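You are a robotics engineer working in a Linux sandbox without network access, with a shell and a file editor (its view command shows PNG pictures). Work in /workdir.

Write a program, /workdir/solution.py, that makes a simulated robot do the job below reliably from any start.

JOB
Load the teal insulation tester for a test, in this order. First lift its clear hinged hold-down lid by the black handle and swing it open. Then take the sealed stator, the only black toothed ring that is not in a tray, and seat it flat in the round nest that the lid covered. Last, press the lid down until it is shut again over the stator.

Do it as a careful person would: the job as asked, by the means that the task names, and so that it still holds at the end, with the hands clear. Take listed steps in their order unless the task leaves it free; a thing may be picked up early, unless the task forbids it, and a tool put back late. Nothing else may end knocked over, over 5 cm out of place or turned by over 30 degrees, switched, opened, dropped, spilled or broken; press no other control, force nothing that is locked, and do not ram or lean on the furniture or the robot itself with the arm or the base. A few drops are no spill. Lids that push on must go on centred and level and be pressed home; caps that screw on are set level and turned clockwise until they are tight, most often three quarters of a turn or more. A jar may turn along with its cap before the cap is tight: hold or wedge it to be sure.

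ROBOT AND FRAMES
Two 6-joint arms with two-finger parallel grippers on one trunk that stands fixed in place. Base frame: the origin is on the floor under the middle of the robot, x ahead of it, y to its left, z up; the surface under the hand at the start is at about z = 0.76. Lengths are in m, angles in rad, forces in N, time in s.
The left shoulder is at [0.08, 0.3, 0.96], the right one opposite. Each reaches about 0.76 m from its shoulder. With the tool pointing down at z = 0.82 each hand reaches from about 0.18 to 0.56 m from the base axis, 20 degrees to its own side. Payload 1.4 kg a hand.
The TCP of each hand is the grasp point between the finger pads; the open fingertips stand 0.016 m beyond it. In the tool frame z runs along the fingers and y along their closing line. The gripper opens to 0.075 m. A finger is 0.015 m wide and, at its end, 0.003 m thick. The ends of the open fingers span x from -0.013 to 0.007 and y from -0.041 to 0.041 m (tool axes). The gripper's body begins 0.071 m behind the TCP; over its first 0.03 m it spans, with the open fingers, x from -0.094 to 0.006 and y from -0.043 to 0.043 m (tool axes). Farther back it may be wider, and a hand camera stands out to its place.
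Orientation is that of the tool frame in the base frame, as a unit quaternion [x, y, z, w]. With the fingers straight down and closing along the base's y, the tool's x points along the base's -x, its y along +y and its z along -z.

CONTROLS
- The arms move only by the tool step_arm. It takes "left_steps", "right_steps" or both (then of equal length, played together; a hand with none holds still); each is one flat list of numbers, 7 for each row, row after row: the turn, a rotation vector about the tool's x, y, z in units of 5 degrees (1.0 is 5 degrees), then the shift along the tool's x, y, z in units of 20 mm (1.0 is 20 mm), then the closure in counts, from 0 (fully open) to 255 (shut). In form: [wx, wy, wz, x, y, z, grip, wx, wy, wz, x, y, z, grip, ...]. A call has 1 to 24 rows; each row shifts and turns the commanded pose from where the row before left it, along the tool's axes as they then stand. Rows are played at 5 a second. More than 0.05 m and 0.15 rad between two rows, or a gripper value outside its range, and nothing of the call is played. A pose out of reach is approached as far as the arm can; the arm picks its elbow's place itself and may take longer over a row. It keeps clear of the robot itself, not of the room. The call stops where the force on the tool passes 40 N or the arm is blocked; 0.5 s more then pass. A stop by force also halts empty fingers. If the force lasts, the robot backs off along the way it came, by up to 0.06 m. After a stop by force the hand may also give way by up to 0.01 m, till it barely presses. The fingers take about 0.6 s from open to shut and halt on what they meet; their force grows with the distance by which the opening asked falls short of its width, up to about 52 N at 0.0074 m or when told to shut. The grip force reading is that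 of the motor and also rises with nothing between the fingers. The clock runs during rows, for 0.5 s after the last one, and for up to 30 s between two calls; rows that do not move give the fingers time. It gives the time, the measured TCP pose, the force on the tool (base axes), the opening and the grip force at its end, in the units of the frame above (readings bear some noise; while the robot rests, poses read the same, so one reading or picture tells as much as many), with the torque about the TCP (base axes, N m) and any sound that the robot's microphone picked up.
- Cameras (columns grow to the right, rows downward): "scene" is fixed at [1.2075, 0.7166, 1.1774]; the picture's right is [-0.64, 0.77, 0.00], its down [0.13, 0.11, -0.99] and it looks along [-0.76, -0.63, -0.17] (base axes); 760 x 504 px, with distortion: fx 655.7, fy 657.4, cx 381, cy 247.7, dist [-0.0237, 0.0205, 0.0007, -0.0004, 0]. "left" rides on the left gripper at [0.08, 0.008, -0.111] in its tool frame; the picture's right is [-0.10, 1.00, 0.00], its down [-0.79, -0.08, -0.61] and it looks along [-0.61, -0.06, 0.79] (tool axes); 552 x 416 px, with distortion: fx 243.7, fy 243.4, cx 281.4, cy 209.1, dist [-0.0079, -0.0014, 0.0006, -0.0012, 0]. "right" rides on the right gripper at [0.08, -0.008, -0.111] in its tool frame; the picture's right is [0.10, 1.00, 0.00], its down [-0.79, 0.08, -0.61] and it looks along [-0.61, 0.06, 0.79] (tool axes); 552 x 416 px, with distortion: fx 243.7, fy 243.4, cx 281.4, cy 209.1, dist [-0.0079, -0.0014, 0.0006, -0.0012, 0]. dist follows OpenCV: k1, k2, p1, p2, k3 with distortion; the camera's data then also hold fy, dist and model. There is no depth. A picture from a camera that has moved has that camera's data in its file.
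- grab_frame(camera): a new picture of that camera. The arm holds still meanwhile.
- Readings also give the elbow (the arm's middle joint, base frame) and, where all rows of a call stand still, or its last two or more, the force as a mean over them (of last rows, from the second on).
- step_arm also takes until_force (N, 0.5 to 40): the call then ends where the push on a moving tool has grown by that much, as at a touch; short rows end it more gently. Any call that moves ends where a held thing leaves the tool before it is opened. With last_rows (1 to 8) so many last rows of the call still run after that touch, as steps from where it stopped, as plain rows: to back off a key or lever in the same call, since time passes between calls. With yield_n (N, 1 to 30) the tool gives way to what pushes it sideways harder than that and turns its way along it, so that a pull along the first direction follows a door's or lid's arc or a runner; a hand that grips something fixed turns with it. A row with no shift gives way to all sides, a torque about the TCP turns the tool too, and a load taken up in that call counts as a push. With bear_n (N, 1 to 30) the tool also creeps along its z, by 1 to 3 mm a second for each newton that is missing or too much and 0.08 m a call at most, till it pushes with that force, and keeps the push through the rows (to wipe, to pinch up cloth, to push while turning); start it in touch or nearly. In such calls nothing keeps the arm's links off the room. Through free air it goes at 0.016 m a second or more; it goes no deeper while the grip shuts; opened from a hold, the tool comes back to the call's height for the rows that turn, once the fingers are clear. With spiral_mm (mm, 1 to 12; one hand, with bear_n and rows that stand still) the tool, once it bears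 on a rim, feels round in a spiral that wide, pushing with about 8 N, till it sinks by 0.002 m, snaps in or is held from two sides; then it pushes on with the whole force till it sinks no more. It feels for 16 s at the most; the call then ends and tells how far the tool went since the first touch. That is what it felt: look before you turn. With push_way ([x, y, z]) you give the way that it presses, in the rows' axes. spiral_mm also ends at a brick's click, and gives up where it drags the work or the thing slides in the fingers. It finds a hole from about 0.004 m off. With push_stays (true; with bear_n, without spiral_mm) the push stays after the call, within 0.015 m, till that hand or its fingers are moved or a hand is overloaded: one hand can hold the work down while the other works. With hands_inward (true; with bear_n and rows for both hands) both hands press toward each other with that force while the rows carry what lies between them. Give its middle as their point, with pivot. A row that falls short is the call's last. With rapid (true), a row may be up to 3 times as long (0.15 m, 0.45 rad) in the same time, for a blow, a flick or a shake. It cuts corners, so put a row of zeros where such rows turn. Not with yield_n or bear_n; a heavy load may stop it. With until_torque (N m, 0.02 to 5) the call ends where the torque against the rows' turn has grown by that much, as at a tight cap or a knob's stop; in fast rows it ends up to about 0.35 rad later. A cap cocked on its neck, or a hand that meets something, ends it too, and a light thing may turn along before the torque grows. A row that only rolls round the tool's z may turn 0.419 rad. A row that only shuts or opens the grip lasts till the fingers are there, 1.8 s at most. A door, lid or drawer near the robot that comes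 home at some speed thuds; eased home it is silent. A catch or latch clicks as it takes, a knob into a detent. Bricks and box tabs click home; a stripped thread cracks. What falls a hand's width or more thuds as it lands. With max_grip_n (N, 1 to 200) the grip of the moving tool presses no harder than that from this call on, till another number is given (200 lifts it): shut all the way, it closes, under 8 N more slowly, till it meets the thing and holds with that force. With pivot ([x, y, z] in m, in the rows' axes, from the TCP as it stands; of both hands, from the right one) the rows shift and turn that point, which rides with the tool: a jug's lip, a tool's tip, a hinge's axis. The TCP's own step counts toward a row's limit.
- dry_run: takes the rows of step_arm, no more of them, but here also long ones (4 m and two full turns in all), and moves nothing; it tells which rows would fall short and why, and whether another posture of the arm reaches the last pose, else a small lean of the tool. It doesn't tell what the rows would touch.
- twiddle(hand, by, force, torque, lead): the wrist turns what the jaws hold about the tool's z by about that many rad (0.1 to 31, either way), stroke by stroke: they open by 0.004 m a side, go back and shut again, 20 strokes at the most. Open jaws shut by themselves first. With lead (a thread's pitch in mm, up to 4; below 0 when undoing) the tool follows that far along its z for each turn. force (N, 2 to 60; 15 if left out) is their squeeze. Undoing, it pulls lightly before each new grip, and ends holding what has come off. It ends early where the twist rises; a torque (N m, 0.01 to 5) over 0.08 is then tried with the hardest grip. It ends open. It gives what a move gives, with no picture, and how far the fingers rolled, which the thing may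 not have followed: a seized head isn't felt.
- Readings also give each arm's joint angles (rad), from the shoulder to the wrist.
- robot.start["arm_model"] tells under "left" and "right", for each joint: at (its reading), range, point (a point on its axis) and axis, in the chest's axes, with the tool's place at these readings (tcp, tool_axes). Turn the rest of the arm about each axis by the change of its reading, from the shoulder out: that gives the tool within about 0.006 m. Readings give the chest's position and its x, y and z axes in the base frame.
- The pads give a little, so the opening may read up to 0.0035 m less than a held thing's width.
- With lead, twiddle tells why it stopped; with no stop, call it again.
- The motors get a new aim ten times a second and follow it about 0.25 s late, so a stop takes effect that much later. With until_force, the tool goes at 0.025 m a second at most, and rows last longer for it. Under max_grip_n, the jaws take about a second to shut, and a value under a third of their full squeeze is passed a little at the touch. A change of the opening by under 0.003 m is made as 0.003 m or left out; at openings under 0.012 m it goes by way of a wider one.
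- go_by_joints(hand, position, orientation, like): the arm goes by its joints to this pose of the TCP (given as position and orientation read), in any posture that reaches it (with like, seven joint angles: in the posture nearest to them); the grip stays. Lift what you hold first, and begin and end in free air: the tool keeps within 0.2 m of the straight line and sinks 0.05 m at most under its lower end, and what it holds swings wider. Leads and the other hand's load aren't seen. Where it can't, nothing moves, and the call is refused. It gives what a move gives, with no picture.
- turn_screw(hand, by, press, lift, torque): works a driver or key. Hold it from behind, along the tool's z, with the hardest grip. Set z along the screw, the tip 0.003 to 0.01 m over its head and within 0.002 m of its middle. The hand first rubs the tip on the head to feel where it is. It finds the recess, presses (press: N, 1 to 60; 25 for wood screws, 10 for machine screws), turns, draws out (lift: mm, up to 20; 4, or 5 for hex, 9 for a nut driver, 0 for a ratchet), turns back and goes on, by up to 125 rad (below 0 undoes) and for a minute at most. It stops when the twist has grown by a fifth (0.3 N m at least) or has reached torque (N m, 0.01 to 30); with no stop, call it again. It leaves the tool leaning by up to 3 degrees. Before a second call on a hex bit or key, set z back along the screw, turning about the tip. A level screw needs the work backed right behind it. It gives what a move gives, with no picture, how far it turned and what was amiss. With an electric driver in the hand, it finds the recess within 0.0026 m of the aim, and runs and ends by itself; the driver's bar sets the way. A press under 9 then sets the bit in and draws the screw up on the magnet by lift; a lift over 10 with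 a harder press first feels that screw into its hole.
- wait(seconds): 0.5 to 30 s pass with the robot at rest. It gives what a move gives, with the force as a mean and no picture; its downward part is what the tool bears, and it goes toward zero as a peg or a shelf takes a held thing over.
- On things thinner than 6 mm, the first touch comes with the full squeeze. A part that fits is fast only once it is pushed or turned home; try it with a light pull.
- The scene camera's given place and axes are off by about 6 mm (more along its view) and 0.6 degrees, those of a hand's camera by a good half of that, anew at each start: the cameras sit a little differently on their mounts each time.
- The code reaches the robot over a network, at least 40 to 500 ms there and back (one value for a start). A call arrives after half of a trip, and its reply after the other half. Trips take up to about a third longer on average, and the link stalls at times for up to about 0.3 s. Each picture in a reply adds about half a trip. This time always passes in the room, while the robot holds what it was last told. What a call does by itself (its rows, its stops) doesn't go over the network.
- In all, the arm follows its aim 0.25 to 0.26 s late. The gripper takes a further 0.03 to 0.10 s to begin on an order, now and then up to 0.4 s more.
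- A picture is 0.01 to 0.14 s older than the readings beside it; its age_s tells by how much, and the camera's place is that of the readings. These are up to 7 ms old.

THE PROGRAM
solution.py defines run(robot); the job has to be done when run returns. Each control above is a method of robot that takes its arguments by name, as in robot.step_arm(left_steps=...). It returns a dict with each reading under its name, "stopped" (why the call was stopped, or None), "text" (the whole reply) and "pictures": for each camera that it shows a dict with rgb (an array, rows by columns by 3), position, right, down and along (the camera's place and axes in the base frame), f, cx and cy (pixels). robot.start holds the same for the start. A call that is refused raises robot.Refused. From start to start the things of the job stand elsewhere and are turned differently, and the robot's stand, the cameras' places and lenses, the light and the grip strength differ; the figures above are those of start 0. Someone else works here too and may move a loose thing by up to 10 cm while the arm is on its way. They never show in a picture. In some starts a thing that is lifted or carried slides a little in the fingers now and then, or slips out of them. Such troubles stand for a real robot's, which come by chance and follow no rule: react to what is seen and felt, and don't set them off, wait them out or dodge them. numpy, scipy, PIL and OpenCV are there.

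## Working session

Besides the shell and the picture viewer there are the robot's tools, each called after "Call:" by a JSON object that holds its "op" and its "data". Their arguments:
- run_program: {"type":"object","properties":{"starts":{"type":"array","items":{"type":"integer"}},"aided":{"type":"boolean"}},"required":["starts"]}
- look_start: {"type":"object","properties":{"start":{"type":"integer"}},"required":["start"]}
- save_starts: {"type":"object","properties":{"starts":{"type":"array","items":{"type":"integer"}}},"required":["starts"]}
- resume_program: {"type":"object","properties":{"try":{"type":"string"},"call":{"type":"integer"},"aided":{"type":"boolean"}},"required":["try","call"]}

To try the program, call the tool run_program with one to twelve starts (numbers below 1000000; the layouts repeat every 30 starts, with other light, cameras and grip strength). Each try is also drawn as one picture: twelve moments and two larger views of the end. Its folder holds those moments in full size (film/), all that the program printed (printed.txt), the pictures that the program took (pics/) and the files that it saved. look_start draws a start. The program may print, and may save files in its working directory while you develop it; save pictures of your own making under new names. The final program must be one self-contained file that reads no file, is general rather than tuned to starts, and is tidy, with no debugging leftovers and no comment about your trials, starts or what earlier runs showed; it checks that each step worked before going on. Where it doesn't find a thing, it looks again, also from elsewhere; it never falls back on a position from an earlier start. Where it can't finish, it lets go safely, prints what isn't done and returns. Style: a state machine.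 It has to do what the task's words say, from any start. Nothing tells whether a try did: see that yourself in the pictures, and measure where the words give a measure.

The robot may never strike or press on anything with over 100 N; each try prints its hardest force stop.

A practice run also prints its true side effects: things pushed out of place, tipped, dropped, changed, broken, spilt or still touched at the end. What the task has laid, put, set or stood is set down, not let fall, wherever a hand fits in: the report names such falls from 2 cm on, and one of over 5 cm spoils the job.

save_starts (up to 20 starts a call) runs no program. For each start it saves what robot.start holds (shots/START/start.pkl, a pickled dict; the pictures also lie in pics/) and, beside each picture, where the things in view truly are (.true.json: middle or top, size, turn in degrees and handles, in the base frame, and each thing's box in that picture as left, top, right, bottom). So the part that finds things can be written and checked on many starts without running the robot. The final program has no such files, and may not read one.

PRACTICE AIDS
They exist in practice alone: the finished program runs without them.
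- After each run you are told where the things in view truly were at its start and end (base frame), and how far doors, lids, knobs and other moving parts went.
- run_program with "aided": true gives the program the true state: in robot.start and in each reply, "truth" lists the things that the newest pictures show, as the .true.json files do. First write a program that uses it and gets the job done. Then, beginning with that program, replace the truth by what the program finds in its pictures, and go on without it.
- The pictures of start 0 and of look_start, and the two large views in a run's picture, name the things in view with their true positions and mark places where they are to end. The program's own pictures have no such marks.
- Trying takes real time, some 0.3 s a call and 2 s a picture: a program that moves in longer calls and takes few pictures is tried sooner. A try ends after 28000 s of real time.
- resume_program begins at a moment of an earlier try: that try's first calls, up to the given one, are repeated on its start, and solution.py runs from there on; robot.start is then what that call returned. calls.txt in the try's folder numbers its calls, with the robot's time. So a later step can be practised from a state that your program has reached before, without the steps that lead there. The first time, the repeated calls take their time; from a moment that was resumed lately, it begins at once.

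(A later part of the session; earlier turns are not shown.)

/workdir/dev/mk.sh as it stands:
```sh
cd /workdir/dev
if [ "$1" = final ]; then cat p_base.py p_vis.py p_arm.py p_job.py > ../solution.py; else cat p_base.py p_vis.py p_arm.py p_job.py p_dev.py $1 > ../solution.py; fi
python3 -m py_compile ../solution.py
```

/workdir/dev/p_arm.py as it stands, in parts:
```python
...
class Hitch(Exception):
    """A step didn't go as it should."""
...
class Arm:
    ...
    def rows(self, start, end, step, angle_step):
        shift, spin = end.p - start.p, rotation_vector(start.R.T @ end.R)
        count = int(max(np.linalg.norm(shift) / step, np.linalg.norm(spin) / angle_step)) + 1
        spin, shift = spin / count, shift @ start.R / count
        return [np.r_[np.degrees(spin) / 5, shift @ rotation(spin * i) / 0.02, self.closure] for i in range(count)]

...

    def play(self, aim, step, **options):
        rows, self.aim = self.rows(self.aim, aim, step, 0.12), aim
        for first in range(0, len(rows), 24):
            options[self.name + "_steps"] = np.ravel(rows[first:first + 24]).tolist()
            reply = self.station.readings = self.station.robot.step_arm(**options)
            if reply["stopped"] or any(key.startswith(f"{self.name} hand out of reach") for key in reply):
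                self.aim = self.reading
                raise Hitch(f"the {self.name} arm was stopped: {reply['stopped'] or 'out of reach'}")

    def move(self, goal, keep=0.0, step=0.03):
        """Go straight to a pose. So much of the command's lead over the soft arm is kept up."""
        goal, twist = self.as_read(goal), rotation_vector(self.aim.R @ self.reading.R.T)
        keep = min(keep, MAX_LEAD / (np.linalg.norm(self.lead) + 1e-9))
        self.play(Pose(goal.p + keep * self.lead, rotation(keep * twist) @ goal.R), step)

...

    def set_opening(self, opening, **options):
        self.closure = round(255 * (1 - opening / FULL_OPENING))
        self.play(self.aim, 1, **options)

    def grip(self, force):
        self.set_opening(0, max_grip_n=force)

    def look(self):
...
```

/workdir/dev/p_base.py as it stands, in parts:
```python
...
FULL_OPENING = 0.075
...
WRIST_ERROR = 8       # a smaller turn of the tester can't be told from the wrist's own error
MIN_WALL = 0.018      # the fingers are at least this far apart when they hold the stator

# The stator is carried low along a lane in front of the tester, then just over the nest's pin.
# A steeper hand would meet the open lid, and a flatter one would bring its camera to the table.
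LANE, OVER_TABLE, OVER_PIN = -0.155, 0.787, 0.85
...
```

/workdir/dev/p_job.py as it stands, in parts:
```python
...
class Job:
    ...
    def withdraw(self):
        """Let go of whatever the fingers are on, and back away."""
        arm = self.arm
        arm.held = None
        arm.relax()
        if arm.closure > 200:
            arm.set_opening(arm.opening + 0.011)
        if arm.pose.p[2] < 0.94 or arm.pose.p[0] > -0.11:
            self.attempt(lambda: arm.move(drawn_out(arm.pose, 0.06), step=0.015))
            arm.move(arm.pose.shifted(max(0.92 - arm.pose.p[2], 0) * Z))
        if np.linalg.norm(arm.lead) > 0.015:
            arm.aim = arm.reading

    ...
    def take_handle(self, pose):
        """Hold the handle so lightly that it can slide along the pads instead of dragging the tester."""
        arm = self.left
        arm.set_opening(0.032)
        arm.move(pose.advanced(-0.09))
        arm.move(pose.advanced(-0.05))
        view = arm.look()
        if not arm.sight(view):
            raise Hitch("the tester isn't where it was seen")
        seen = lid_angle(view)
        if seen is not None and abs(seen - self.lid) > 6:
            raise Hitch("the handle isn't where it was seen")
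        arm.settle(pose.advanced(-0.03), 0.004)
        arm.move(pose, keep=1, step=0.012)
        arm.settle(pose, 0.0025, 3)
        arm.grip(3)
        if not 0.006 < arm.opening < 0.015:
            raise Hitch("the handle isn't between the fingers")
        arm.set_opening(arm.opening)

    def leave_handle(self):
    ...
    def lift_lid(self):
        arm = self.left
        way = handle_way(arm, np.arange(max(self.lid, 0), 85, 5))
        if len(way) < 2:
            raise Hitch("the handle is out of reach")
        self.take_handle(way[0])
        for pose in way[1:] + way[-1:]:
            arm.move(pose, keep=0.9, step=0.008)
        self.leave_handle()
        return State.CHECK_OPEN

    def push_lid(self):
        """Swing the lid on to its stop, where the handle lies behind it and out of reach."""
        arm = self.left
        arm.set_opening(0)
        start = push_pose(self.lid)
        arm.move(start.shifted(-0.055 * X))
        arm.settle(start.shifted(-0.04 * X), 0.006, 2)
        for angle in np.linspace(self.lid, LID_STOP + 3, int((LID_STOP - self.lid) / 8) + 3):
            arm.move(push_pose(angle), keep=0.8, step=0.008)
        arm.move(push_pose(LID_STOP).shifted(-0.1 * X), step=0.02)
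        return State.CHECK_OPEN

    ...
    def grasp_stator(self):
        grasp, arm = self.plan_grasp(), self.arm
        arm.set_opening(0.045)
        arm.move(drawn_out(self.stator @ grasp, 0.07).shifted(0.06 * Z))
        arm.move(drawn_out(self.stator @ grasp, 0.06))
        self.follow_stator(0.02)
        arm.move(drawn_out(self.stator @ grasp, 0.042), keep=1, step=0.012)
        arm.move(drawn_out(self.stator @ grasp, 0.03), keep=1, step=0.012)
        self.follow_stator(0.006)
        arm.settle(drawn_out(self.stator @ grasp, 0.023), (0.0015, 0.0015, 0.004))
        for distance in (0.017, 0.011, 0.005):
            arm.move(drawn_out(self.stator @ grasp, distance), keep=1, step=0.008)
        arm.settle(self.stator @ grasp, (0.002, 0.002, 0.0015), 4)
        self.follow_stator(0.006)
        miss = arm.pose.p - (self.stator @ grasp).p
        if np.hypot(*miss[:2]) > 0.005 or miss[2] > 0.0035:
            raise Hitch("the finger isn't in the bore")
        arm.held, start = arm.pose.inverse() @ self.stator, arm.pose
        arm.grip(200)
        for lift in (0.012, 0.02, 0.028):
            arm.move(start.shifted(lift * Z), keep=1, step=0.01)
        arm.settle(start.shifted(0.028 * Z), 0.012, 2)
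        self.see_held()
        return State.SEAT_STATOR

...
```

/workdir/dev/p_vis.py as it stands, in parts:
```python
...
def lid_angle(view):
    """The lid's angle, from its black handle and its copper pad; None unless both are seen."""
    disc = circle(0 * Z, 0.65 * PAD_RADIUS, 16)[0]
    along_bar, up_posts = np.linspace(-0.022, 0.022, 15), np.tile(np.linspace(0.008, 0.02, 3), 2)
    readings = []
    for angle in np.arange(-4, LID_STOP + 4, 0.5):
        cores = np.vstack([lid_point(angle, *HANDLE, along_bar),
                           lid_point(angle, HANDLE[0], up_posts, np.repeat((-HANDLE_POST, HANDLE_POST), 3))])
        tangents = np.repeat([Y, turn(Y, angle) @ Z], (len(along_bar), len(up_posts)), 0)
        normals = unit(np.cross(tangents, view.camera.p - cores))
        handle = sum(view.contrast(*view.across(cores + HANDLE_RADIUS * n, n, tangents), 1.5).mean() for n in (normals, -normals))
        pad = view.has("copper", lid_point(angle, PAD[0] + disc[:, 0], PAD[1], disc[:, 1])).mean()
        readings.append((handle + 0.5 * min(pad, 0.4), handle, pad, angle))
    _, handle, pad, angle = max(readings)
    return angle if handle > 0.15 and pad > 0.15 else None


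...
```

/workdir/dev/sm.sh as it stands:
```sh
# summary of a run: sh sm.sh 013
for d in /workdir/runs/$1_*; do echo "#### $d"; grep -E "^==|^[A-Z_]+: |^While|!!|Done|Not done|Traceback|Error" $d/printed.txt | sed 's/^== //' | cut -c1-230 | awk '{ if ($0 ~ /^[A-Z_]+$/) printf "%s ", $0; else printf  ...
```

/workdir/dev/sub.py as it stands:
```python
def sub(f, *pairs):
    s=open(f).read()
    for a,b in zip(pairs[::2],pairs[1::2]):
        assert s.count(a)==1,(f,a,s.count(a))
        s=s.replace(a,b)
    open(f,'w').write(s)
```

```bash
cd /workdir/dev && cat > e1.py <<'E'
from sub import sub
sub('p_vis.py','''readings.append((handle + 0.5 * min(pad, 0.4), handle, pad, angle))''','''readings.append((handle + 0.5 * pad, handle, angle))''',
'''    _, handle, pad, angle = max(readings)
    return angle if handle > 0.15 and pad > 0.15 else None''','''    score, handle, angle = max(readings)
    return angle if handle > 0.15 and score > 0.55 else None''',
'''from its black handle and its copper pad; None unless both are seen."""''','''from its black handle and its copper pad, or None."""''')
sub('p_arm.py','''    def set_opening(self, opening, **options):
        self.closure = round(255 * (1 - opening / FULL_OPENING))
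        self.play(self.aim, 1, **options)

    def grip(self, force):
        self.set_opening(0, max_grip_n=force)
''','''    def set_opening(self, opening):
        self.closure = round(255 * (1 - opening / FULL_OPENING))
        self.play(self.aim, 1)
''','''    def play(self, aim, step, **options):''','''    def play(self, aim, step):''',
'''            options[self.name + "_steps"] = np.ravel(rows[first:first + 24]).tolist()
            reply = self.station.readings = self.station.robot.step_arm(**options)
''','''            steps = np.ravel(rows[first:first + 24]).tolist()
            reply = self.station.readings = self.station.robot.step_arm(**{self.name + "_steps": steps})
''')
sub('p_job.py','''        arm.grip(3)
        if not 0.006 < arm.opening < 0.015:
            raise Hitch("the handle isn't between the fingers")
        arm.set_opening(arm.opening)
''','''        arm.set_opening(HANDLE_PINCH)
        if not HANDLE_PINCH + 0.0007 < arm.opening < 0.015:
            raise Hitch("the handle isn't between the fingers")
''','arm.grip(200)','arm.set_opening(0)',
'''        self.take_handle(way[0])
        for pose in way[1:]:
            arm.move(pose, keep=0.9, step=0.006)''','''        self.take_handle(way[0])
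        arm.set_opening(HANDLE_PLAY)
        for pose in way[1:]:
            arm.move(pose, keep=0.9, step=0.006)''',
'''        if arm.closure > 200:''','''        if arm.closure > 200:''')
sub('p_base.py','''MIN_WALL = 0.018      # the fingers are at least this far apart when they hold the stator
''','''MIN_WALL = 0.018      # the fingers are at least this far apart when they hold the stator
HANDLE_PINCH = 0.0085  # this opening holds the handle lightly
HANDLE_PLAY = 0.013   # and this one only guides it
''')
E
python3 e1.py && sh mk.sh
```

```text
(no output)
```

Call:
{"op": "run_program", "data": {"starts": [10,14,26], "aided": true}}

```text
start 10: the program ran to its end; ended at 103 s after 83 calls; force stops 0; side effects: none; picture: runs/014_start10/film.png
truly, at the start (base frame, m): tester lid middle [0.492, 0.015, 0.847], turned to -0.0 degrees (shut 0.0, open 95.0); sealed stator middle [0.24, -0.169, 0.773], turned -38.0 degrees; tester nest top [0.495, 0.015, 0.812], turned -90.0 degrees; ink pad middle [0.435, 0.315, 0.768], turned -90.0 degrees; marker pen middle [0.42, 0.185, 0.769], turned -8.0 degrees; rubber stamp middle [0.26, 0.34, 0.799], turned -86.0 degrees; test button middle [0.46, -0.13, 0.814], slid to -0.0 (shut 0.0, open 0.004); drip pan middle [0.477, -0.44, 0.768], turned -88.0 degrees; pad of batch slips middle [0.275, 0.19, 0.764], turned -86.0 degrees; nozzle cap middle [0.47, -0.5, 0.784], turned -90.0 degrees; rag middle [0.28, -0.472, 0.769], its own corners [[0.2, -0.461, 0.761], [0.206, -0.547, 0.77], [0.368, -0.463, 0.766], [0.347, -0.409, 0.76]], 58% lying open; tester power switch middle [0.508, -0.08, 0.822], turned to -0.0 degrees (shut 0.0, open 50.0); insulation tester cord middle [0.633, 0.22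, 0.769]; contact pad middle [0.495, 0.015, 0.837], slid to -0.0 (shut 0.0, open 0.003); parts brush middle [0.67, -0.4, 0.777], turned -82.0 degrees; solvent spray middle [0.705, -0.265, 0.895], turned -82.0 degrees
truly, at the end (base frame, m): tester lid middle [0.502, 0.015, 0.889], turned to 33.5 degrees (shut 0.0, open 95.0); sealed stator middle [0.24, -0.169, 0.773], turned -38.0 degrees; tester nest top [0.495, 0.015, 0.812], turned -90.0 degrees; rag middle [0.28, -0.472, 0.769], its own corners [[0.2, -0.461, 0.761], [0.206, -0.547, 0.77], [0.368, -0.463, 0.766], [0.347, -0.409, 0.76]], 58% lying open; rubber stamp middle [0.26, 0.34, 0.799], turned -86.0 degrees; ink pad middle [0.435, 0.315, 0.768], turned -90.0 degrees; grooved block middle [0.26, -0.508, 0.765], turned -63.0 degrees; nozzle cap middle [0.47, -0.5, 0.784], turned -90.0 degrees; drip pan middle [0.477, -0.44, 0.768], turned -88.0 degrees; marker pen middle [0.42, 0.185, 0.769], turned -8.0 degrees; pad of batch slips middle [0.275, 0.19, 0.764], turned -86.0 degrees; sealant tube middle [0.328, -0.635, 0.77], turned 122.0 degrees; insulation tester plug middle [0.66, 0.333, 0.835], turned 0.0 degrees; contact pad middle [0.5, 0.015, 0.879], slid to -0.0 (shut 0.0, open 0.003); insulation tester cord middle [0.633, 0.22, 0.769]; test button middle [0.46, -0.13, 0.814], slid to -0.0 (shut 0.0, open 0.004)
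truly, parts that move: tester lid turns from 0 (shut) to 95 (open) degrees: -0 at the start, -0 to 46.6 on the way, 33.5 at the end; test button slides from 0 (shut) to 4 (open) mm: -0 at the start, -0 to -0 on the way, -0 at the end; tester power switch turns from 0 (shut) to 50 (open) degrees: -0 at the start, -0 to -0 on the way, -0 at the end; contact pad slides from 0 (shut) to 3 (open) mm: -0 at the start, -0 to -0 on the way, -0 at the end; solvent spray trigger turns from 0 (shut) to 20 (open) degrees: -0 at the start, -0 to -0 on the way, -0 at the end
.8  961.7] err [ 1.3 -0.2 -3.3] [-0.4  0.6  0.3] lead [-1.3  0.2  3.3] w 0.0198 0.0 F [ 2 -2  0] 
inspections:780  opening 0.075 -> 0.075 0.0 pos [-149.3   36.1  961.1] 
   look#7 inspections:781  LID 38.8 ST [-255. -184.  760.] yaw 7.0 tilt 0
      fit tester [55 19 47 37 36] 0.67 [ -1.4  -6.5 808.5] tilt 0.2 yaw 0.2
      sight True error [ 5.6 -3.5 -6.8] [ 2.9  0.5 -0.7]
      lid 38.0
== LIFT_LID
take_handle:795  opening 0.032 -> 0.0323 0.0 pos [-147.6   42.8  964.5] 
take_handle:796  l t86 k0.0 pos [-67.6   9.2 991.8] err [-1.3 -2.1  4.7] [ 0.  -0.1 -0.4] lead [ 1.3  2.1 -4.7] w 0.0323 0.1 F [-1  1  5] 
take_handle:797  l t87 k0.0 pos [-36.3   0.4 966.8] err [-2.8 -0.5  0.1] [0.3 0.3 0.3] lead [ 2.8  0.5 -0.1] w 0.0323 0.1 F [-5  3  0] 
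   look#8 take_handle:798  LID 38.8 ST [-255. -184.  760.] yaw 7.0 tilt 0
      fit tester [58  0 39 32 20] 0.76 [  0.9   7.  815.9] tilt 0.2 yaw 359.6
      sight True error [  4.9 -10.3 -10.6] [ 2.8  0.5 -0.3]
      lid 38.5
take_handle:804  l t88 k1 pos [-18.7  -3.  956.6] err [-1.5  1.3  0.1] [ 0.1  0.2 -0. ] lead [ 4.2 -0.7 -0.3] w 0.0323 0.0 F [-6  3  0] 
take_handle:805  l t89 k1 pos [  7.5 -11.5 942.1] err [0.1 0.5 1. ] [-0.3 -0.2  0.1] lead [ 4.1 -1.3 -1.3] w 0.0323 0.0 F [-6  3  1] 
take_handle:807  opening 0.0085 -> 0.0092 34.3 pos [  6.  -11.9 936.3] 
LIFT_LID: the handle isn't between the fingers
withdraw:767     l t91 k0.0 pos [  5.5 -12.3 936.4] err [-0.5 -0.4  0.1] [ 0.1  0.  -0.2] lead [ 0.5  0.4 -0.1] w 0.0092 34.4 F [ 0 -1  0] 
withdraw:769     opening 0.0202 -> 0.0202 0.1 pos [  5.5 -12.4 936.3] 
attempt:745      l t94 k0.0 pos [-36.4  17.3 963.4] err [ 0.  -3.3 -0.3] [-0.2 -0.2  0.1] lead [-0.   3.3  0.3] w 0.0202 0.1 F [ 4 -3 -1] 
withdraw:772     l t95 k0.0 pos [-37.5  15.9 963.1] err [-1.1 -1.4 -0.3] [-0.  -0.1 -0.1] lead [1.1 1.4 0.3] w 0.0202 0.0 F [ 0  0 -1] 
== CHECK_OPEN
inspections:779  l t98 k0.0 pos [-151.    35.7  959. ] err [-1.   0.7 -6. ] [-0.1  0.7 -0. ] lead [ 1.  -0.7  6. ] w 0.0202 0.0 F [ 0  2 -4] 
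inspections:780  opening 0.075 -> 0.0748 0.0 pos [-151.4   35.6  959.8] 
   look#9 inspections:781  LID 33.5 ST [-255. -184.  760.] yaw 7.0 tilt 0
      fit tester [52 19 46 20 33] 0.58 [ -0.3  -6.4 807.9] tilt 0.2 yaw 0.3
      sight True error [ 5.  -3.6 -6.7] [ 2.9  0.4 -0.6]
      lid 33.5
park:755         l t103 k0.0 pos [-132.3  313.4  973.9] err [-2.1 -1.  -1.5] [ 0.3 -0.3  0.1] lead [2.1 1.  1.5] w 0.0748 0.1 F [-3 -1 -2] 
Not done: open the lid, seat the stator, shut the lid

start 14: the program ran to its end; ended at 190 s after 150 calls; force stops 0; side effects: none; picture: runs/014_start14/film.png
truly, at the start (base frame, m): tester lid middle [0.492, 0.065, 0.847], turned to -0.0 degrees (shut 0.0, open 95.0); sealed stator middle [0.235, -0.048, 0.773], turned -104.0 degrees; marker pen middle [0.42, 0.235, 0.769], turned -8.0 degrees; ink pad middle [0.435, 0.365, 0.768], turned -90.0 degrees; drip pan middle [0.477, -0.39, 0.768], turned -88.0 degrees; pad of batch slips middle [0.275, 0.24, 0.764], turned -86.0 degrees; rubber stamp middle [0.26, 0.39, 0.799], turned -86.0 degrees; nozzle cap middle [0.47, -0.45, 0.784], turned -90.0 degrees; rag middle [0.28, -0.422, 0.769], its own corners [[0.2, -0.411, 0.761], [0.206, -0.497, 0.77], [0.368, -0.413, 0.766], [0.347, -0.359, 0.76]], 58% lying open; test button middle [0.46, -0.08, 0.814], slid to -0.0 (shut 0.0, open 0.004); contact pad middle [0.495, 0.065, 0.837], slid to -0.0 (shut 0.0, open 0.003); insulation tester cord middle [0.633, 0.27, 0.769]; insulation tester plug middle [0.66, 0.383, 0.835], turned 0.0 degrees; parts brush middle [0.67, -0.35, 0.777], turned -82.0 degrees; tester power switch middle [0.508, -0.03, 0.822], turned to -0.0 degrees (shut 0.0, open 50.0); solvent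 spray middle [0.705, -0.215, 0.895], turned -82.0 degrees
truly, at the end (base frame, m): tester lid middle [0.492, 0.065, 0.847], turned to -0.0 degrees (shut 0.0, open 95.0); sealed stator middle [0.494, 0.065, 0.825], turned -6.0 degrees; tester nest top [0.495, 0.065, 0.812], turned -90.0 degrees; rag middle [0.28, -0.422, 0.769], its own corners [[0.2, -0.411, 0.761], [0.206, -0.497, 0.77], [0.368, -0.413, 0.766], [0.347, -0.359, 0.76]], 58% lying open; nozzle cap middle [0.47, -0.45, 0.784], turned -90.0 degrees; ink pad middle [0.435, 0.365, 0.768], turned -90.0 degrees; rubber stamp middle [0.26, 0.39, 0.799], turned -86.0 degrees; marker pen middle [0.42, 0.235, 0.769], turned -8.0 degrees; sealant tube middle [0.328, -0.585, 0.77], turned 122.0 degrees; pad of batch slips middle [0.275, 0.24, 0.764], turned -86.0 degrees; drip pan middle [0.477, -0.39, 0.768], turned -88.0 degrees; contact pad middle [0.495, 0.065, 0.838], slid to 0.001 (shut 0.0, open 0.003); insulation tester plug middle [0.66, 0.383, 0.835], turned 0.0 degrees; insulation tester cord middle [0.633, 0.27, 0.769]; bare stator middle [0.29, -0.754, 0.802], turned -90.0 degrees; bare stator middle [0.398, -0.756, 0.774], turned -58.0 degrees
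truly, parts that move: tester lid turns from 0 (shut) to 95 (open) degrees: -0 at the start, -0 to 95 on the way, -0 at the end; test button slides from 0 (shut) to 4 (open) mm: -0 at the start, -0 to -0 on the way, -0 at the end; contact pad slides from 0 (shut) to 3 (open) mm: -0 at the start, -0 to 1 on the way, 1 at the end; tester power switch turns from 0 (shut) to 50 (open) degrees: -0 at the start, -0 to -0 on the way, -0 at the end; solvent spray trigger turns from 0 (shut) to 20 (open) degrees: -0 at the start, -0 to -0 on the way, -0 at the end
1] err [-0.7  0.7 -6.1] [-0.1  1.3 -0. ] lead [-2.3 -1.3  3.9] w 0.0127 0.0 F [ 4  0 -1] 
press_lid:1039   l t167 k0.9 pos [-13.9 -11.1 919.6] err [-0.   0.9 -1.9] [-0.1  0.3  0.3] lead [-2.  -2.1  5.4] w 0.0127 0.1 F [ 4 -1  0] 
press_lid:1039   l t168 k0.9 pos [-18.8 -12.5 915.8] err [ 0.5 -0.5  1.5] [ 0.2 -0.4  0.4] lead [-2.4 -1.3  3.4] w 0.0127 0.1 F [ 3 -1  0] 
press_lid:1039   l t169 k0.9 pos [-23.4 -12.  911.5] err [ 0.8 -0.   4.7] [-0.3 -0.5  0.1] lead [-3.  -1.1 -1.7] w 0.0127 0.1 F [2 0 1] 
press_lid:1039   l t171 k0.9 pos [-28.5 -10.7 901. ] err [-0.   1.3  2.2] [-0.4  0.1 -0.2] lead [-2.6 -2.3 -3.7] w 0.0127 0.0 F [1 0 3] 
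press_lid:1039   l t172 k0.9 pos [-32.1 -12.9 890.6] err [-0.  -0.9  0. ] [ 0.1 -0.2 -0.4] lead [-2.4 -1.1 -3.4] w 0.0127 0.1 F [ 0 -1  3] 
   !! step_arm {'heard': 'click'}
press_lid:1039   l t173 k0.9 pos [-36.  -11.9 881.1] err [-1.   0.1 -0.9] [-0.1  0.5 -0.1] lead [-1.2 -1.1 -2.1] w 0.0127 0.1 F [1 0 2] 
press_lid:1041   l t174 k0.9 pos [-32.7 -13.3 875.4] err [ 2.3 -1.3  4.4] [-0.3 -0.9  0.2] lead [-3.4  0.4 -6.3] w 0.0127 0.2 F [0 0 3] 
press_lid:1041   l t176 k0.9 pos [-32.7 -13.3 875.3] err [ 2.3 -1.3  4.3] [-0.3 -1.   0.1] lead [-5.3  1.7 -9.9] w 0.0127 0.6 F [1 0 1] 
press_lid:1041   l t177 k0.9 pos [-32.9 -13.3 875.2] err [ 2.1 -1.3  4.2] [-0.5 -1.   0.2] lead [ -6.9   2.9 -13.1] w 0.0127 0.6 F [3 0 4] 
press_lid:1041   l t178 k0.9 pos [-32.3 -12.2 875.2] err [ 2.7 -0.2  4.2] [-0.5 -1.   0.1] lead [ -9.    2.8 -15.9] w 0.013 0.7 F [ 0 -1  2] 
leave_handle:813 l t179 k0.0 pos [-31.2 -11.9 876.2] err [1.1 0.3 1. ] [-0.2 -0.1  0.1] lead [-1.1 -0.3 -1. ] w 0.0127 0.0 F [ 0  1 -1] 
leave_handle:814 opening 0.018 -> 0.0177 0.1 pos [-31.6 -12.6 876.7] 
leave_handle:815 l t182 k0.0 pos [-87.1   6.3 910. ] err [ 2.7  0.4 -0.9] [-0.1 -0.  -0.2] lead [-2.7 -0.4  0.9] w 0.0177 0.0 F [ 3 -1 -2] 
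== CHECK_SHUT
inspections:779  l t185 k0.0 pos [-149.5   36.2  959.5] err [ 0.5  1.2 -5.5] [-0.5  0.5  0.3] lead [-0.5 -1.2  5.5] w 0.0177 0.0 F [ 0  2 -2] 
inspections:780  opening 0.075 -> 0.075 0.0 pos [-149.6   36.8  959.8] 
   look#19 inspections:781  LID -0.0 ST [ -1.   0. 812.] yaw 39.0 tilt 0
      fit tester [ 7 18 57 64 31] 0.61 [  0.5  -5.  815.5] tilt 1.1 yaw 359.6
      sight True error [ 0.6  4.4 -3.7] [ 2.   0.2 -2.9]
      lid -0.5
park:755         l t190 k0.0 pos [-134.1  249.9  974.8] err [-2.5  0.2 -0.3] [-0.  -0.1  0.3] lead [ 2.5 -0.2  0.3] w 0.075 0.1 F [-6 -1 -4] 
Done: the stator is seated and the lid is shut.

start 26: the program ran to its end; ended at 177 s after 157 calls; force stops 0; side effects: none; picture: runs/014_start26/film.png
truly, at the start (base frame, m): tester lid middle [0.592, 0.115, 0.847], turned to -0.0 degrees (shut 0.0, open 95.0); sealed stator middle [0.391, -0.153, 0.773], turned -127.0 degrees; tester nest top [0.595, 0.115, 0.812], turned -90.0 degrees; pad of batch slips middle [0.375, 0.29, 0.764], turned -86.0 degrees; rag middle [0.38, -0.372, 0.769], its own corners [[0.3, -0.361, 0.761], [0.306, -0.447, 0.77], [0.468, -0.363, 0.766], [0.447, -0.309, 0.76]], 58% lying open; grooved block middle [0.36, -0.408, 0.765], turned -63.0 degrees; marker pen middle [0.52, 0.285, 0.769], turned -8.0 degrees; rubber stamp middle [0.36, 0.44, 0.799], turned -86.0 degrees; ink pad middle [0.535, 0.415, 0.768], turned -90.0 degrees; drip pan middle [0.577, -0.34, 0.768], turned -88.0 degrees; nozzle cap middle [0.57, -0.4, 0.784], turned -90.0 degrees; sealant tube middle [0.428, -0.535, 0.77], turned 122.0 degrees; contact pad middle [0.595, 0.115, 0.837], slid to -0.0 (shut 0.0, open 0.003); test button middle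 [0.56, -0.03, 0.814], slid to -0.0 (shut 0.0, open 0.004); insulation tester cord middle [0.733, 0.32, 0.769]; tester power switch middle [0.608, 0.02, 0.822], turned to -0.0 degrees (shut 0.0, open 50.0)
truly, at the end (base frame, m): tester lid middle [0.592, 0.115, 0.847], turned to -0.0 degrees (shut 0.0, open 95.0); sealed stator middle [0.596, 0.116, 0.825], turned -93.0 degrees; tester nest top [0.595, 0.115, 0.812], turned -90.0 degrees; pad of batch slips middle [0.375, 0.29, 0.764], turned -86.0 degrees; grooved block middle [0.36, -0.408, 0.765], turned -63.0 degrees; rubber stamp middle [0.36, 0.44, 0.799], turned -86.0 degrees; rag middle [0.38, -0.372, 0.769], its own corners [[0.3, -0.361, 0.761], [0.306, -0.447, 0.77], [0.468, -0.363, 0.766], [0.447, -0.309, 0.76]], 58% lying open; sealant tube middle [0.428, -0.535, 0.77], turned 122.0 degrees; marker pen middle [0.52, 0.285, 0.769], turned -8.0 degrees; ink pad middle [0.535, 0.415, 0.768], turned -90.0 degrees; bare stator middle [0.39, -0.704, 0.802], turned -90.0 degrees; nozzle cap middle [0.57, -0.4, 0.784], turned -90.0 degrees; bare stator middle [0.388, -0.706, 0.774], turned -109.0 degrees; drip pan middle [0.577, -0.34, 0.768], turned -88.0 degrees; contact pad middle [0.595, 0.115, 0.838], slid to 0.001 (shut 0.0, open 0.003); bare stator middle [0.498, -0.706, 0.774], turned -58.0 degrees
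truly, parts that move: tester lid turns from 0 (shut) to 95 (open) degrees: -0 at the start, -0 to 95 on the way, -0 at the end; contact pad slides from 0 (shut) to 3 (open) mm: -0 at the start, -0 to 1 on the way, 1 at the end; test button slides from 0 (shut) to 4 (open) mm: -0 at the start, -0 to -0 on the way, -0 at the end; tester power switch turns from 0 (shut) to 50 (open) degrees: -0 at the start, -0 to -0 on the way, -0 at the end; solvent spray trigger turns from 0 (shut) to 20 (open) degrees: -0 at the start, -0 to -0 on the way, -0 at the end
rr [ 1.1  0.8 -0.9] [-0.2  0.1  0.2] lead [-0.2 -2.5  5.8] w 0.0127 0.0 F [ 9 -2  1] 
press_lid:1039   l t156 k0.9 pos [-14.8 -11.6 918.7] err [ 0.5  0.4 -0.8] [-0.1  0.2  0.2] lead [-0.7 -2.6  6.1] w 0.0127 0.1 F [ 6 -1 -1] 
press_lid:1039   l t157 k0.9 pos [-20.8 -12.3 912.3] err [-0.4 -0.3 -0.3] [ 0.1  0.3 -0. ] lead [-0.2 -2.   5.8] w 0.0127 0.0 F [ 9 -2  0] 
press_lid:1039   l t158 k0.9 pos [-25.4 -12.3 904.4] err [-0.5 -0.3 -1. ] [-0.4  0.2  0.2] lead [ 0.3 -1.4  6.2] w 0.0127 0.0 F [ 6  0 -1] 
press_lid:1039   l t159 k0.9 pos [-29.3 -11.4 897.8] err [-0.5  0.6 -0.1] [ 0.3  0.1 -0.2] lead [ 0.7 -1.8  5.7] w 0.0127 0.0 F [ 6 -2 -2] 
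press_lid:1039   l t160 k0.9 pos [-30.7 -13.4 897.8] err [ 1.5 -1.4  7.8] [-0.5 -1.2  0.2] lead [-0.9 -0.2 -2.7] w 0.0127 0.2 F [2 0 1] 
press_lid:1039   l t162 k0.9 pos [-35.  -11.4 884.7] err [-0.   0.6  2.7] [ 0.1  0.  -0.2] lead [-0.7 -0.7 -5.1] w 0.0127 0.5 F [0 0 2] 
   !! step_arm {'heard': 'click'}
press_lid:1041   l t163 k0.9 pos [-33.6 -12.1 876.2] err [ 1.4 -0.1  5.2] [ 0.1 -0.7 -0.3] lead [-2.  -0.5 -9.9] w 0.0127 0.4 F [2 0 4] 
press_lid:1041   l t164 k0.9 pos [-33.1 -12.4 875.8] err [ 1.9 -0.4  4.8] [-0.2 -1.4  0.1] lead [ -3.7  -0.  -13.7] w 0.0127 0.4 F [0 1 3] 
press_lid:1041   l t165 k0.9 pos [-33.  -12.1 875.7] err [ 2.  -0.1  4.7] [-0.2 -1.3  0.3] lead [ -5.3   0.1 -17.1] w 0.0127 0.8 F [-1  2  2] 
press_lid:1041   l t166 k0.9 pos [-32.7 -12.6 875.4] err [ 2.3 -0.6  4.4] [-0.3 -1.   0.1] lead [ -7.    0.7 -19.8] w 0.013 1.2 F [-3  2  1] 
leave_handle:813 l t167 k0.0 pos [-32.4 -11.7 876.6] err [0.3 0.9 1.2] [-0.1 -0.2  0.1] lead [-0.3 -0.9 -1.2] w 0.0127 0.3 F [ 3 -1 -1] 
leave_handle:814 opening 0.018 -> 0.0177 0.1 pos [-32.4 -11.6 876.6] 
leave_handle:815 l t170 k0.0 pos [-88.5   5.8 910.6] err [ 2.  -0.8 -0.6] [-0.1 -0.3 -0. ] lead [-2.   0.8  0.6] w 0.0177 0.0 F [ 4 -1 -3] 
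== CHECK_SHUT
inspections:779  l t173 k0.0 pos [-151.9   35.3  957.7] err [-1.9  0.3 -7.3] [-0.4  0.9  0.3] lead [ 1.9 -0.3  7.3] w 0.0177 0.1 F [ 1  1 -2] 
inspections:780  opening 0.075 -> 0.0747 0.0 pos [-151.    35.   960.5] 
   look#19 inspections:781  LID -0.0 ST [  1.   1. 812.] yaw 42.0 tilt 0
      fit tester [10 18 54 27 31] 0.48 [ -1.4  -2.8 813.9] tilt 0.6 yaw 359.5
      sight True error [ 3.3 -4.1 -5.5] [0.7 1.1 0.2]
      lid 0.0
park:755         l t177 k0.0 pos [-234.   214.7  974.6] err [-2.8 -0.6 -0.3] [ 0.3 -0.3  0.4] lead [2.8 0.6 0.3] w 0.0747 0.0 F [-2 -2 -2] 
Done: the stator is seated and the lid is shut.
```

```bash
cd /workdir/dev && sh sm.sh 014; grep -h -B1 -A2 "opening 0.0085" ../runs/014*/printed.txt | cut -c1-170
```

```text
#### /workdir/runs/014_start10
FIND_TESTER CHECK_OPEN 
     !! dry_run {'every row is in reach': ''}
LIFT_LID CHECK_OPEN LIFT_LID CHECK_OPEN LIFT_LID 
  LIFT_LID: the handle isn't between the fingers
CHECK_OPEN LIFT_LID 
  LIFT_LID: the handle isn't between the fingers
CHECK_OPEN 
  Not done: open the lid, seat the stator, shut the lid
   look#9 inspections:781  LID 33.5 ST [-255. -184.  760.] yaw 7.0 tilt 0
#### /workdir/runs/014_start14
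FIND_TESTER CHECK_OPEN 
     !! dry_run {'every row is in reach': ''}
LIFT_LID CHECK_OPEN PUSH_LID CHECK_OPEN FIND_STATOR GRASP_STATOR 
     !! dry_run {'left hand would fall short': "row 3 (row 3: the arm would meet the robot's body; short by 0.065 m and 0.0 rad; no clear posture reaches the last pose from here; it does with the tool turned by [-0.105, 0.157, -0.17

     !! dry_run {'every row is in reach': ''}
SEAT_STATOR CHECK_SEAT CHECK_SHUT DRAW_LID CHECK_SHUT PRESS_LID 
     !! step_arm {'heard': 'click'}
CHECK_SHUT 
  Done: the stator is seated and the lid is shut.
   look#19 inspections:781  LID -0.0 ST [ -1.   0. 812.] yaw 39.0 tilt 0
#### /workdir/runs/014_start26
FIND_TESTER CHECK_OPEN 
     !! dry_run {'every row is in reach': ''}
LIFT_LID CHECK_OPEN PUSH_LID CHECK_OPEN FIND_STATOR GRASP_STATOR SEAT_STATOR CHECK_SEAT CHECK_SHUT DRAW_LID CHECK_SHUT PRESS_LID 
     !! step_arm {'heard': 'click'}
CHECK_SHUT 
  Done: the stator is seated and the lid is shut.
   look#19 inspections:781  LID -0.0 ST [  1.   1. 812.] yaw 42.0 tilt 0
take_handle:805  l t18 k1 pos [-36.2 -11.1 881.9] err [-1.2  0.9 -0.1] [ 0.1  0.1 -0.3] lead [ 5.6 -1.2  0.6] w 0.0321 0.1 F [-3  2  3] 
take_handle:807  opening 0.0085 -> 0.0099 16.9 pos [-36.3 -11.6 882. ] 
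lift_lid:917     l t20 k0.9 pos [-35.5 -11.2 882.1] err [-3.7  0.8 -9.1] [ 0.8  0.2 -0.5] lead [ 8.9 -1.4  9.6] w 0.0099 16.5 F [-5  3 -4] 
lift_lid:917     l t22 k0.9 pos [-34.3 -11.1 882.6] err [ -6.5   0.9 -17.5] [ 1.4  3.4 -0.3] lead [14.5 -2.1 26.1] w 0.0099 17.1 F [-5  3 -4] 
--
take_handle:805  l t47 k1 pos [ 10.1 -12.2 944.4] err [ 0.3 -0.2  1.7] [-0.4 -0.7  0.2] lead [ 3.  -1.6 -0.1] w 0.0326 0.0 F [-5  3  2] 
take_handle:807  opening 0.0085 -> 0.0095 34.1 pos [  8.8 -11.8 939.6] 
lift_lid:917     l t49 k0.9 pos [ 11.2 -11.6 940.9] err [-6.9  0.4 -6.9] [ 1.   1.4 -0.5] lead [10.8 -2.2 11.1] w 0.0095 33.7 F [-4  1  1] 
lift_lid:917     l t50 k0.9 pos [ 23.2 -11.5 947.3] err [-3.6  0.5 -4.8] [ 0.9  0.8 -0.6] lead [13.3 -2.5 14.8] w 0.0092 33.4 F [-10   5   2] 
--
take_handle:806  l t70 k1 pos [ 17.7 -13.1 945.4] err [ 0.4 -1.1 -2. ] [ 0.1  0.2 -0.3] lead [5.4 2.8 1.6] w 0.0317 0.3 F [-4  0 -1] 
take_handle:807  opening 0.0085 -> 0.0088 34.6 pos [ 16.9 -12.6 941.2] 
LIFT_LID: the handle isn't between the fingers
withdraw:767     l t73 k0.0 pos [ 15.7 -14.3 941.3] err [-1.2 -1.7  0.1] [ 0.1 -0.1 -0.2] lead [ 1.2  1.7 -0.1] w 0.0088 35.0 F [0 1 0] 
--
take_handle:805  l t89 k1 pos [  7.5 -11.5 942.1] err [0.1 0.5 1. ] [-0.3 -0.2  0.1] lead [ 4.1 -1.3 -1.3] w 0.0323 0.0 F [-6  3  1] 
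take_handle:807  opening 0.0085 -> 0.0092 34.3 pos [  6.  -11.9 936.3] 
LIFT_LID: the handle isn't between the fingers
withdraw:767     l t91 k0.0 pos [  5.5 -12.3 936.4] err [-0.5 -0.4  0.1] [ 0.1  0.  -0.2] lead [ 0.5  0.4 -0.1] w 0.0092 34.4 F [ 0 -1  0] 
--
take_handle:805  l t21 k1 pos [-35.7 -12.5 882.1] err [-0.7 -0.5  0.1] [-0.2  0.3  0.2] lead [ 3.5 -1.2  1.4] w 0.0325 0.1 F [-3  2  2] 
take_handle:807  opening 0.0085 -> 0.0099 34.1 pos [-36.3 -13.  880.7] 
lift_lid:917     l t23 k0.9 pos [-35.5 -12.9 881.2] err [ -3.6  -0.9 -10. ] [ 0.8  0.8 -0.5] lead [ 7.4  0.2 12.5] w 0.0099 33.6 F [ 0 -2 -5] 
lift_lid:917     l t25 k0.9 pos [-34.1 -12.8 884.8] err [ -6.2  -0.8 -15.3] [ 1.1  2.3 -0.5] lead [12.9  1.  26.6] w 0.0096 33.3 F [-1 -2 -6] 
--
take_handle:805  l t161 k1 pos [  6.8 -11.7 941.5] err [1.  0.3 1.5] [-0.1 -0.   0.1] lead [ 2.4 -1.8  0.1] w 0.0316 0.0 F [-8  2  0] 
take_handle:807  opening 0.0085 -> 0.0096 32.6 pos [  6.6 -12.1 940.4] 
press_lid:1037   opening 0.013 -> 0.0127 0.1 pos [  6.7 -12.2 940.5] 
press_lid:1039   l t165 k0.9 pos [  4.3 -12.4 937.7] err [ 5.6 -0.4  3.3] [-0.3 -0.7 -0.1] lead [-3.3 -0.7 -2.4] w 0.0127 0.1 F [ 5 -3  1] 
--
take_handle:805  l t19 k1 pos [-35.2 -12.  881.8] err [-0.2  0.  -0.2] [-0.2 -0.   0.2] lead [ 2.7 -0.6 -0. ] w 0.0325 0.0 F [-4  2  2] 
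take_handle:807  opening 0.0085 -> 0.01 7.8 pos [-35.3 -12.1 880.3] 
lift_lid:917     l t21 k0.9 pos [-33.3 -10.5 880.7] err [ -1.5   1.5 -10.5] [ 1.   1.1 -0. ] lead [ 4.  -2.  11.8] w 0.01 7.2 F [-3  1 -4] 
lift_lid:917     l t22 k0.9 pos [-32.8 -10.8 882.1] err [ -5.    1.2 -18. ] [1.1 1.9 0.4] lead [ 8.6 -3.  28.7] w 0.01 6.9 F [ 0 -1 -6] 
--
take_handle:806  l t150 k1 pos [  3.5 -11.7 937. ] err [ 0.8  0.3 -0.5] [-0.  -0.   0.2] lead [ 3.2 -1.8 -2.6] w 0.0315 0.1 F [-7  1 -2] 
take_handle:807  opening 0.0085 -> 0.0097 35.4 pos [  2.  -11.9 937.5] 
press_lid:1037   opening 0.013 -> 0.0127 0.1 pos [  2.1 -12.1 937.4] 
press_lid:1039   l t154 k0.9 pos [ -0.5 -11.3 923.8] err [ 3.2  0.7 -8.2] [-0.1  0.5  0. ] lead [ 1.  -1.9  5.5] w 0.0127 0.1 F [12 -3  2] 
```

```bash
cd /workdir/runs && awk '/== LIFT_LID/,0' 014_start10/printed.txt | cut -c1-170 | head -70
```

```text
== LIFT_LID
take_handle:795  opening 0.032 -> 0.0321 0.0 pos [-150.1   37.5  965.3] 
take_handle:796  l t14 k0.0 pos [-112.4   11.5  926.7] err [-0.6  0.2  3.9] [-0.  -0.2 -0.1] lead [ 0.6 -0.2 -3.9] w 0.0321 0.0 F [0 1 0] 
take_handle:797  l t15 k0.0 pos [-83.1   0.5 904.9] err [-5.4 -0.4  0.2] [0.1 0.2 0.1] lead [ 5.4  0.4 -0.2] w 0.0321 0.0 F [-5  3  3] 
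   look#2 take_handle:798  LID -0.0 ST [-255. -184.  760.] yaw 7.0 tilt 0
      fit tester [21  0 14 45 22] 0.65 [ -0.4   5.4 815.8] tilt 0.3 yaw 358.9
      sight True error [  6.5 -10.5 -10.6] [3.1 0.4 0.3]
      lid -0.5
take_handle:804  l t17 k1 pos [-59.5  -3.5 895. ] err [ 1.1  0.7 -0.6] [ 0.1  0.  -0.1] lead [ 4.4 -0.3  0.4] w 0.0321 0.0 F [-3  1  3] 
take_handle:805  l t18 k1 pos [-36.2 -11.1 881.9] err [-1.2  0.9 -0.1] [ 0.1  0.1 -0.3] lead [ 5.6 -1.2  0.6] w 0.0321 0.1 F [-3  2  3] 
take_handle:807  opening 0.0085 -> 0.0099 16.9 pos [-36.3 -11.6 882. ] 
lift_lid:917     l t20 k0.9 pos [-35.5 -11.2 882.1] err [-3.7  0.8 -9.1] [ 0.8  0.2 -0.5] lead [ 8.9 -1.4  9.6] w 0.0099 16.5 F [-5  3 -4] 
lift_lid:917     l t22 k0.9 pos [-34.3 -11.1 882.6] err [ -6.5   0.9 -17.5] [ 1.4  3.4 -0.3] lead [14.5 -2.1 26.1] w 0.0099 17.1 F [-5  3 -4] 
lift_lid:917     l t23 k0.9 pos [-32.9 -11.1 885.2] err [ -9.9   0.9 -23.4] [ 1.8  4.  -0.4] lead [22.9 -2.8 47. ] w 0.0099 17.3 F [-6  0 -7] 
lift_lid:917     l t24 k0.9 pos [-17.4 -10.8 915.1] err [ 0.2  1.2 -1.6] [ 1.2  0.3 -0.1] lead [20.4 -3.7 43.9] w 0.0099 16.1 F [-5  2 -4] 
lift_lid:917     l t25 k0.9 pos [ -9.3 -11.  924.9] err [2.1 1.  0.6] [ 0.4 -1.2  0.1] lead [16.3 -4.3 38.8] w 0.0099 16.8 F [-6  3 -3] 
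lift_lid:917     l t26 k0.9 pos [ -3.1 -11.4 931. ] err [ 1.5  0.6 -0.2] [ 0.4 -0.3  0.1] lead [13.1 -4.5 35.2] w 0.0099 16.7 F [-5  2 -2] 
lift_lid:917     l t27 k0.9 pos [  1.1 -11.3 934.4] err [-1.6  0.7 -3.2] [ 0.2  0.6 -0.2] lead [13.4 -4.7 34.9] w 0.0099 16.4 F [-5  2 -3] 
lift_lid:917     l t28 k0.9 pos [  7.  -11.  939.3] err [-3.6  1.  -4. ] [0.5 1.4 0.1] lead [15.7 -5.2 35.4] w 0.0099 16.5 F [-6  3 -2] 
lift_lid:917     l t29 k0.9 pos [ 17.4 -11.1 945.6] err [-1.6  0.9 -2.7] [0.4 0.3 0.1] lead [15.8 -5.6 34.6] w 0.0099 16.9 F [-7  3 -2] 
lift_lid:917     l t30 k0.9 pos [ 17.5 -11.1 946. ] err [-1.5  0.9 -2.3] [0.3 0.4 0.2] lead [15.7 -5.9 33.5] w 0.0099 16.7 F [-6  2 -4] 
leave_handle:813 l t31 k0.0 pos [ 16.5 -11.6 944.7] err [-1.  -0.5 -1.3] [ 0.2  0.1 -0.3] lead [1.  0.5 1.3] w 0.0099 17.0 F [ 2 -2  1] 
leave_handle:814 opening 0.018 -> 0.0178 0.2 pos [ 16.5 -11.3 944. ] 
leave_handle:815 l t34 k0.0 pos [-36.3   6.1 982.7] err [ 2.7 -0.4 -0. ] [-0.2 -0.3 -0.2] lead [-2.7  0.4  0. ] w 0.0178 0.1 F [ 5 -3 -1] 
== CHECK_OPEN
inspections:779  l t37 k0.0 pos [-149.2   34.1  963.4] err [ 0.8 -0.9 -1.6] [-0.3  0.5 -0.1] lead [-0.8  0.9  1.6] w 0.0178 0.0 F [ 3 -1 -2] 
inspections:780  opening 0.075 -> 0.0748 0.0 pos [-149.7   34.6  963.2] 
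   look#3 inspections:781  LID 40.4 ST [-255. -184.  760.] yaw 7.0 tilt 0
      fit tester [52 18 45 36 34] 0.64 [  1.3  -4.4 807.9] tilt 0.2 yaw 0.8
      sight True error [ 5.6 -3.5 -6.9] [ 2.9  0.3 -0.5]
      lid 39.5
== LIFT_LID
take_handle:795  opening 0.032 -> 0.0326 0.1 pos [-151.5   43.1  966.6] 
take_handle:796  l t44 k0.0 pos [-63.8  11.  996.5] err [-1.5 -0.3  5.1] [ 0.3 -0.6 -0.4] lead [ 1.5  0.3 -5.1] w 0.0326 0.0 F [0 0 4] 
take_handle:797  l t44 k0.0 pos [-33.4   2.4 969.2] err [-3.1  1.5 -0.6] [ 0.2  0.3 -0.1] lead [ 3.1 -1.5  0.6] w 0.0326 0.1 F [-4  2  0] 
   look#4 take_handle:798  LID 40.4 ST [-255. -184.  760.] yaw 7.0 tilt 0
      fit tester [55  0 42 36 22] 0.8 [  1.9   7.1 815.7] tilt 0.3 yaw 359.9
      sight True error [  4.3 -10.3 -10.5] [ 2.8  0.5 -0.5]
      lid 40.0
take_handle:804  l t46 k1 pos [-14.4  -3.9 957.9] err [-0.2  0.3 -1. ] [0.3 0.3 0.1] lead [ 3.3 -1.8  1.6] w 0.0326 0.2 F [-4  3  1] 
take_handle:805  l t47 k1 pos [ 10.1 -12.2 944.4] err [ 0.3 -0.2  1.7] [-0.4 -0.7  0.2] lead [ 3.  -1.6 -0.1] w 0.0326 0.0 F [-5  3  2] 
take_handle:807  opening 0.0085 -> 0.0095 34.1 pos [  8.8 -11.8 939.6] 
lift_lid:917     l t49 k0.9 pos [ 11.2 -11.6 940.9] err [-6.9  0.4 -6.9] [ 1.   1.4 -0.5] lead [10.8 -2.2 11.1] w 0.0095 33.7 F [-4  1  1] 
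lift_lid:917     l t50 k0.9 pos [ 23.2 -11.5 947.3] err [-3.6  0.5 -4.8] [ 0.9  0.8 -0.6] lead [13.3 -2.5 14.8] w 0.0092 33.4 F [-10   5   2] 
lift_lid:917     l t51 k0.9 pos [ 23.5 -11.5 947.8] err [-3.3  0.5 -4.3] [ 0.9  0.9 -0.4] lead [15.3 -2.7 17.6] w 0.0092 32.9 F [-4  2  0] 
leave_handle:813 l t52 k0.0 pos [ 21.6 -13.6 947.2] err [-1.9 -2.1 -0.6] [ 0.   0.1 -0.4] lead [1.9 2.1 0.6] w 0.0092 33.1 F [ 1 -1  1] 
leave_handle:814 opening 0.018 -> 0.0183 0.0 pos [ 21.9 -13.1 947.2] 
leave_handle:815 l t55 k0.0 pos [-29.4   3.4 988.2] err [ 2.4 -1.7 -0.1] [-0.1 -0.1 -0. ] lead [-2.4  1.7  0.1] w 0.0183 0.0 F [ 4 -2  0] 
== CHECK_OPEN
inspections:779  l t58 k0.0 pos [-150.    33.1  965. ] err [ 0.  -1.9  0. ] [-0.6  0.1  0.3] lead [-0.   1.9 -0. ] w 0.0183 0.1 F [ 3 -2  0] 
inspections:780  opening 0.075 -> 0.0748 0.0 pos [-150.1   34.1  965.2] 
   look#5 inspections:781  LID 44.5 ST [-255. -184.  760.] yaw 7.0 tilt 0
      fit tester [51 19 48 40 31] 0.66 [ -1.   -6.3 808.3] tilt 0.2 yaw 0.2
      sight True error [ 5.1 -3.8 -7. ] [ 2.9  0.4 -0.7]
      lid 44.0
== LIFT_LID
take_handle:795  opening 0.032 -> 0.0317 0.0 pos [-149.5   41.5  968.1] 
take_handle:796  l t65 k0.0 pos [ -58.4    8.6 1001.9] err [-3.6 -2.7  6. ] [-0.  -0.4 -0.2] lead [ 3.6  2.7 -6. ] w 0.0317 0.1 F [0 0 2] 
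take_handle:797  l t66 k0.0 pos [-28.3   0.8 974.1] err [-5.6 -0.2 -0.2] [0.1 0.4 0. ] lead [5.6 0.2 0.2] w 0.0317 0.1 F [-4  2 -1] 
   look#6 take_handle:798  LID 44.5 ST [-255. -184.  760.] yaw 7.0 tilt 0
      fit tester [56  0 39 32 22] 0.77 [  1.3   6.7 815.4] tilt 0.2 yaw 359.8
      sight True error [  4.3 -10.  -10.2] [ 2.7  0.5 -0.5]
      lid 44.5
take_handle:804  l t68 k1 pos [ -5.2  -2.6 962.8] err [ 1.6  1.6 -0.8] [-0.2  0.2 -0.1] lead [ 4.  -1.4  1. ] w 0.0317 0.2 F [-5  2  0] 
take_handle:805  l t69 k1 pos [ 15.1 -13.7 951.2] err [-2.2 -1.7  3.8] [-0.3 -0.4 -0.1] lead [ 6.1  0.3 -2.8] w 0.0317 1.0 F [-5  3  1] 
take_handle:806  l t70 k1 pos [ 17.5 -13.4 944.9] err [ 0.2 -1.4 -2.5] [ 0.2  0.3 -0.3] lead [ 5.9  1.7 -0.4] w 0.0317 0.1 F [-4  2  1] 
take_handle:806  l t70 k1 pos [ 17.7 -13.1 945.4] err [ 0.4 -1.1 -2. ] [ 0.1  0.2 -0.3] lead [5.4 2.8 1.6] w 0.0317 0.3 F [-4  0 -1] 
take_handle:807  opening 0.0085 -> 0.0088 34.6 pos [ 16.9 -12.6 941.2] 
LIFT_LID: the handle isn't between the fingers
withdraw:767     l t73 k0.0 pos [ 15.7 -14.3 941.3] err [-1.2 -1.7  0.1] [ 0.1 -0.1 -0.2] lead [ 1.2  1.7 -0.1] w 0.0088 35.0 F [0 1 0] 
```

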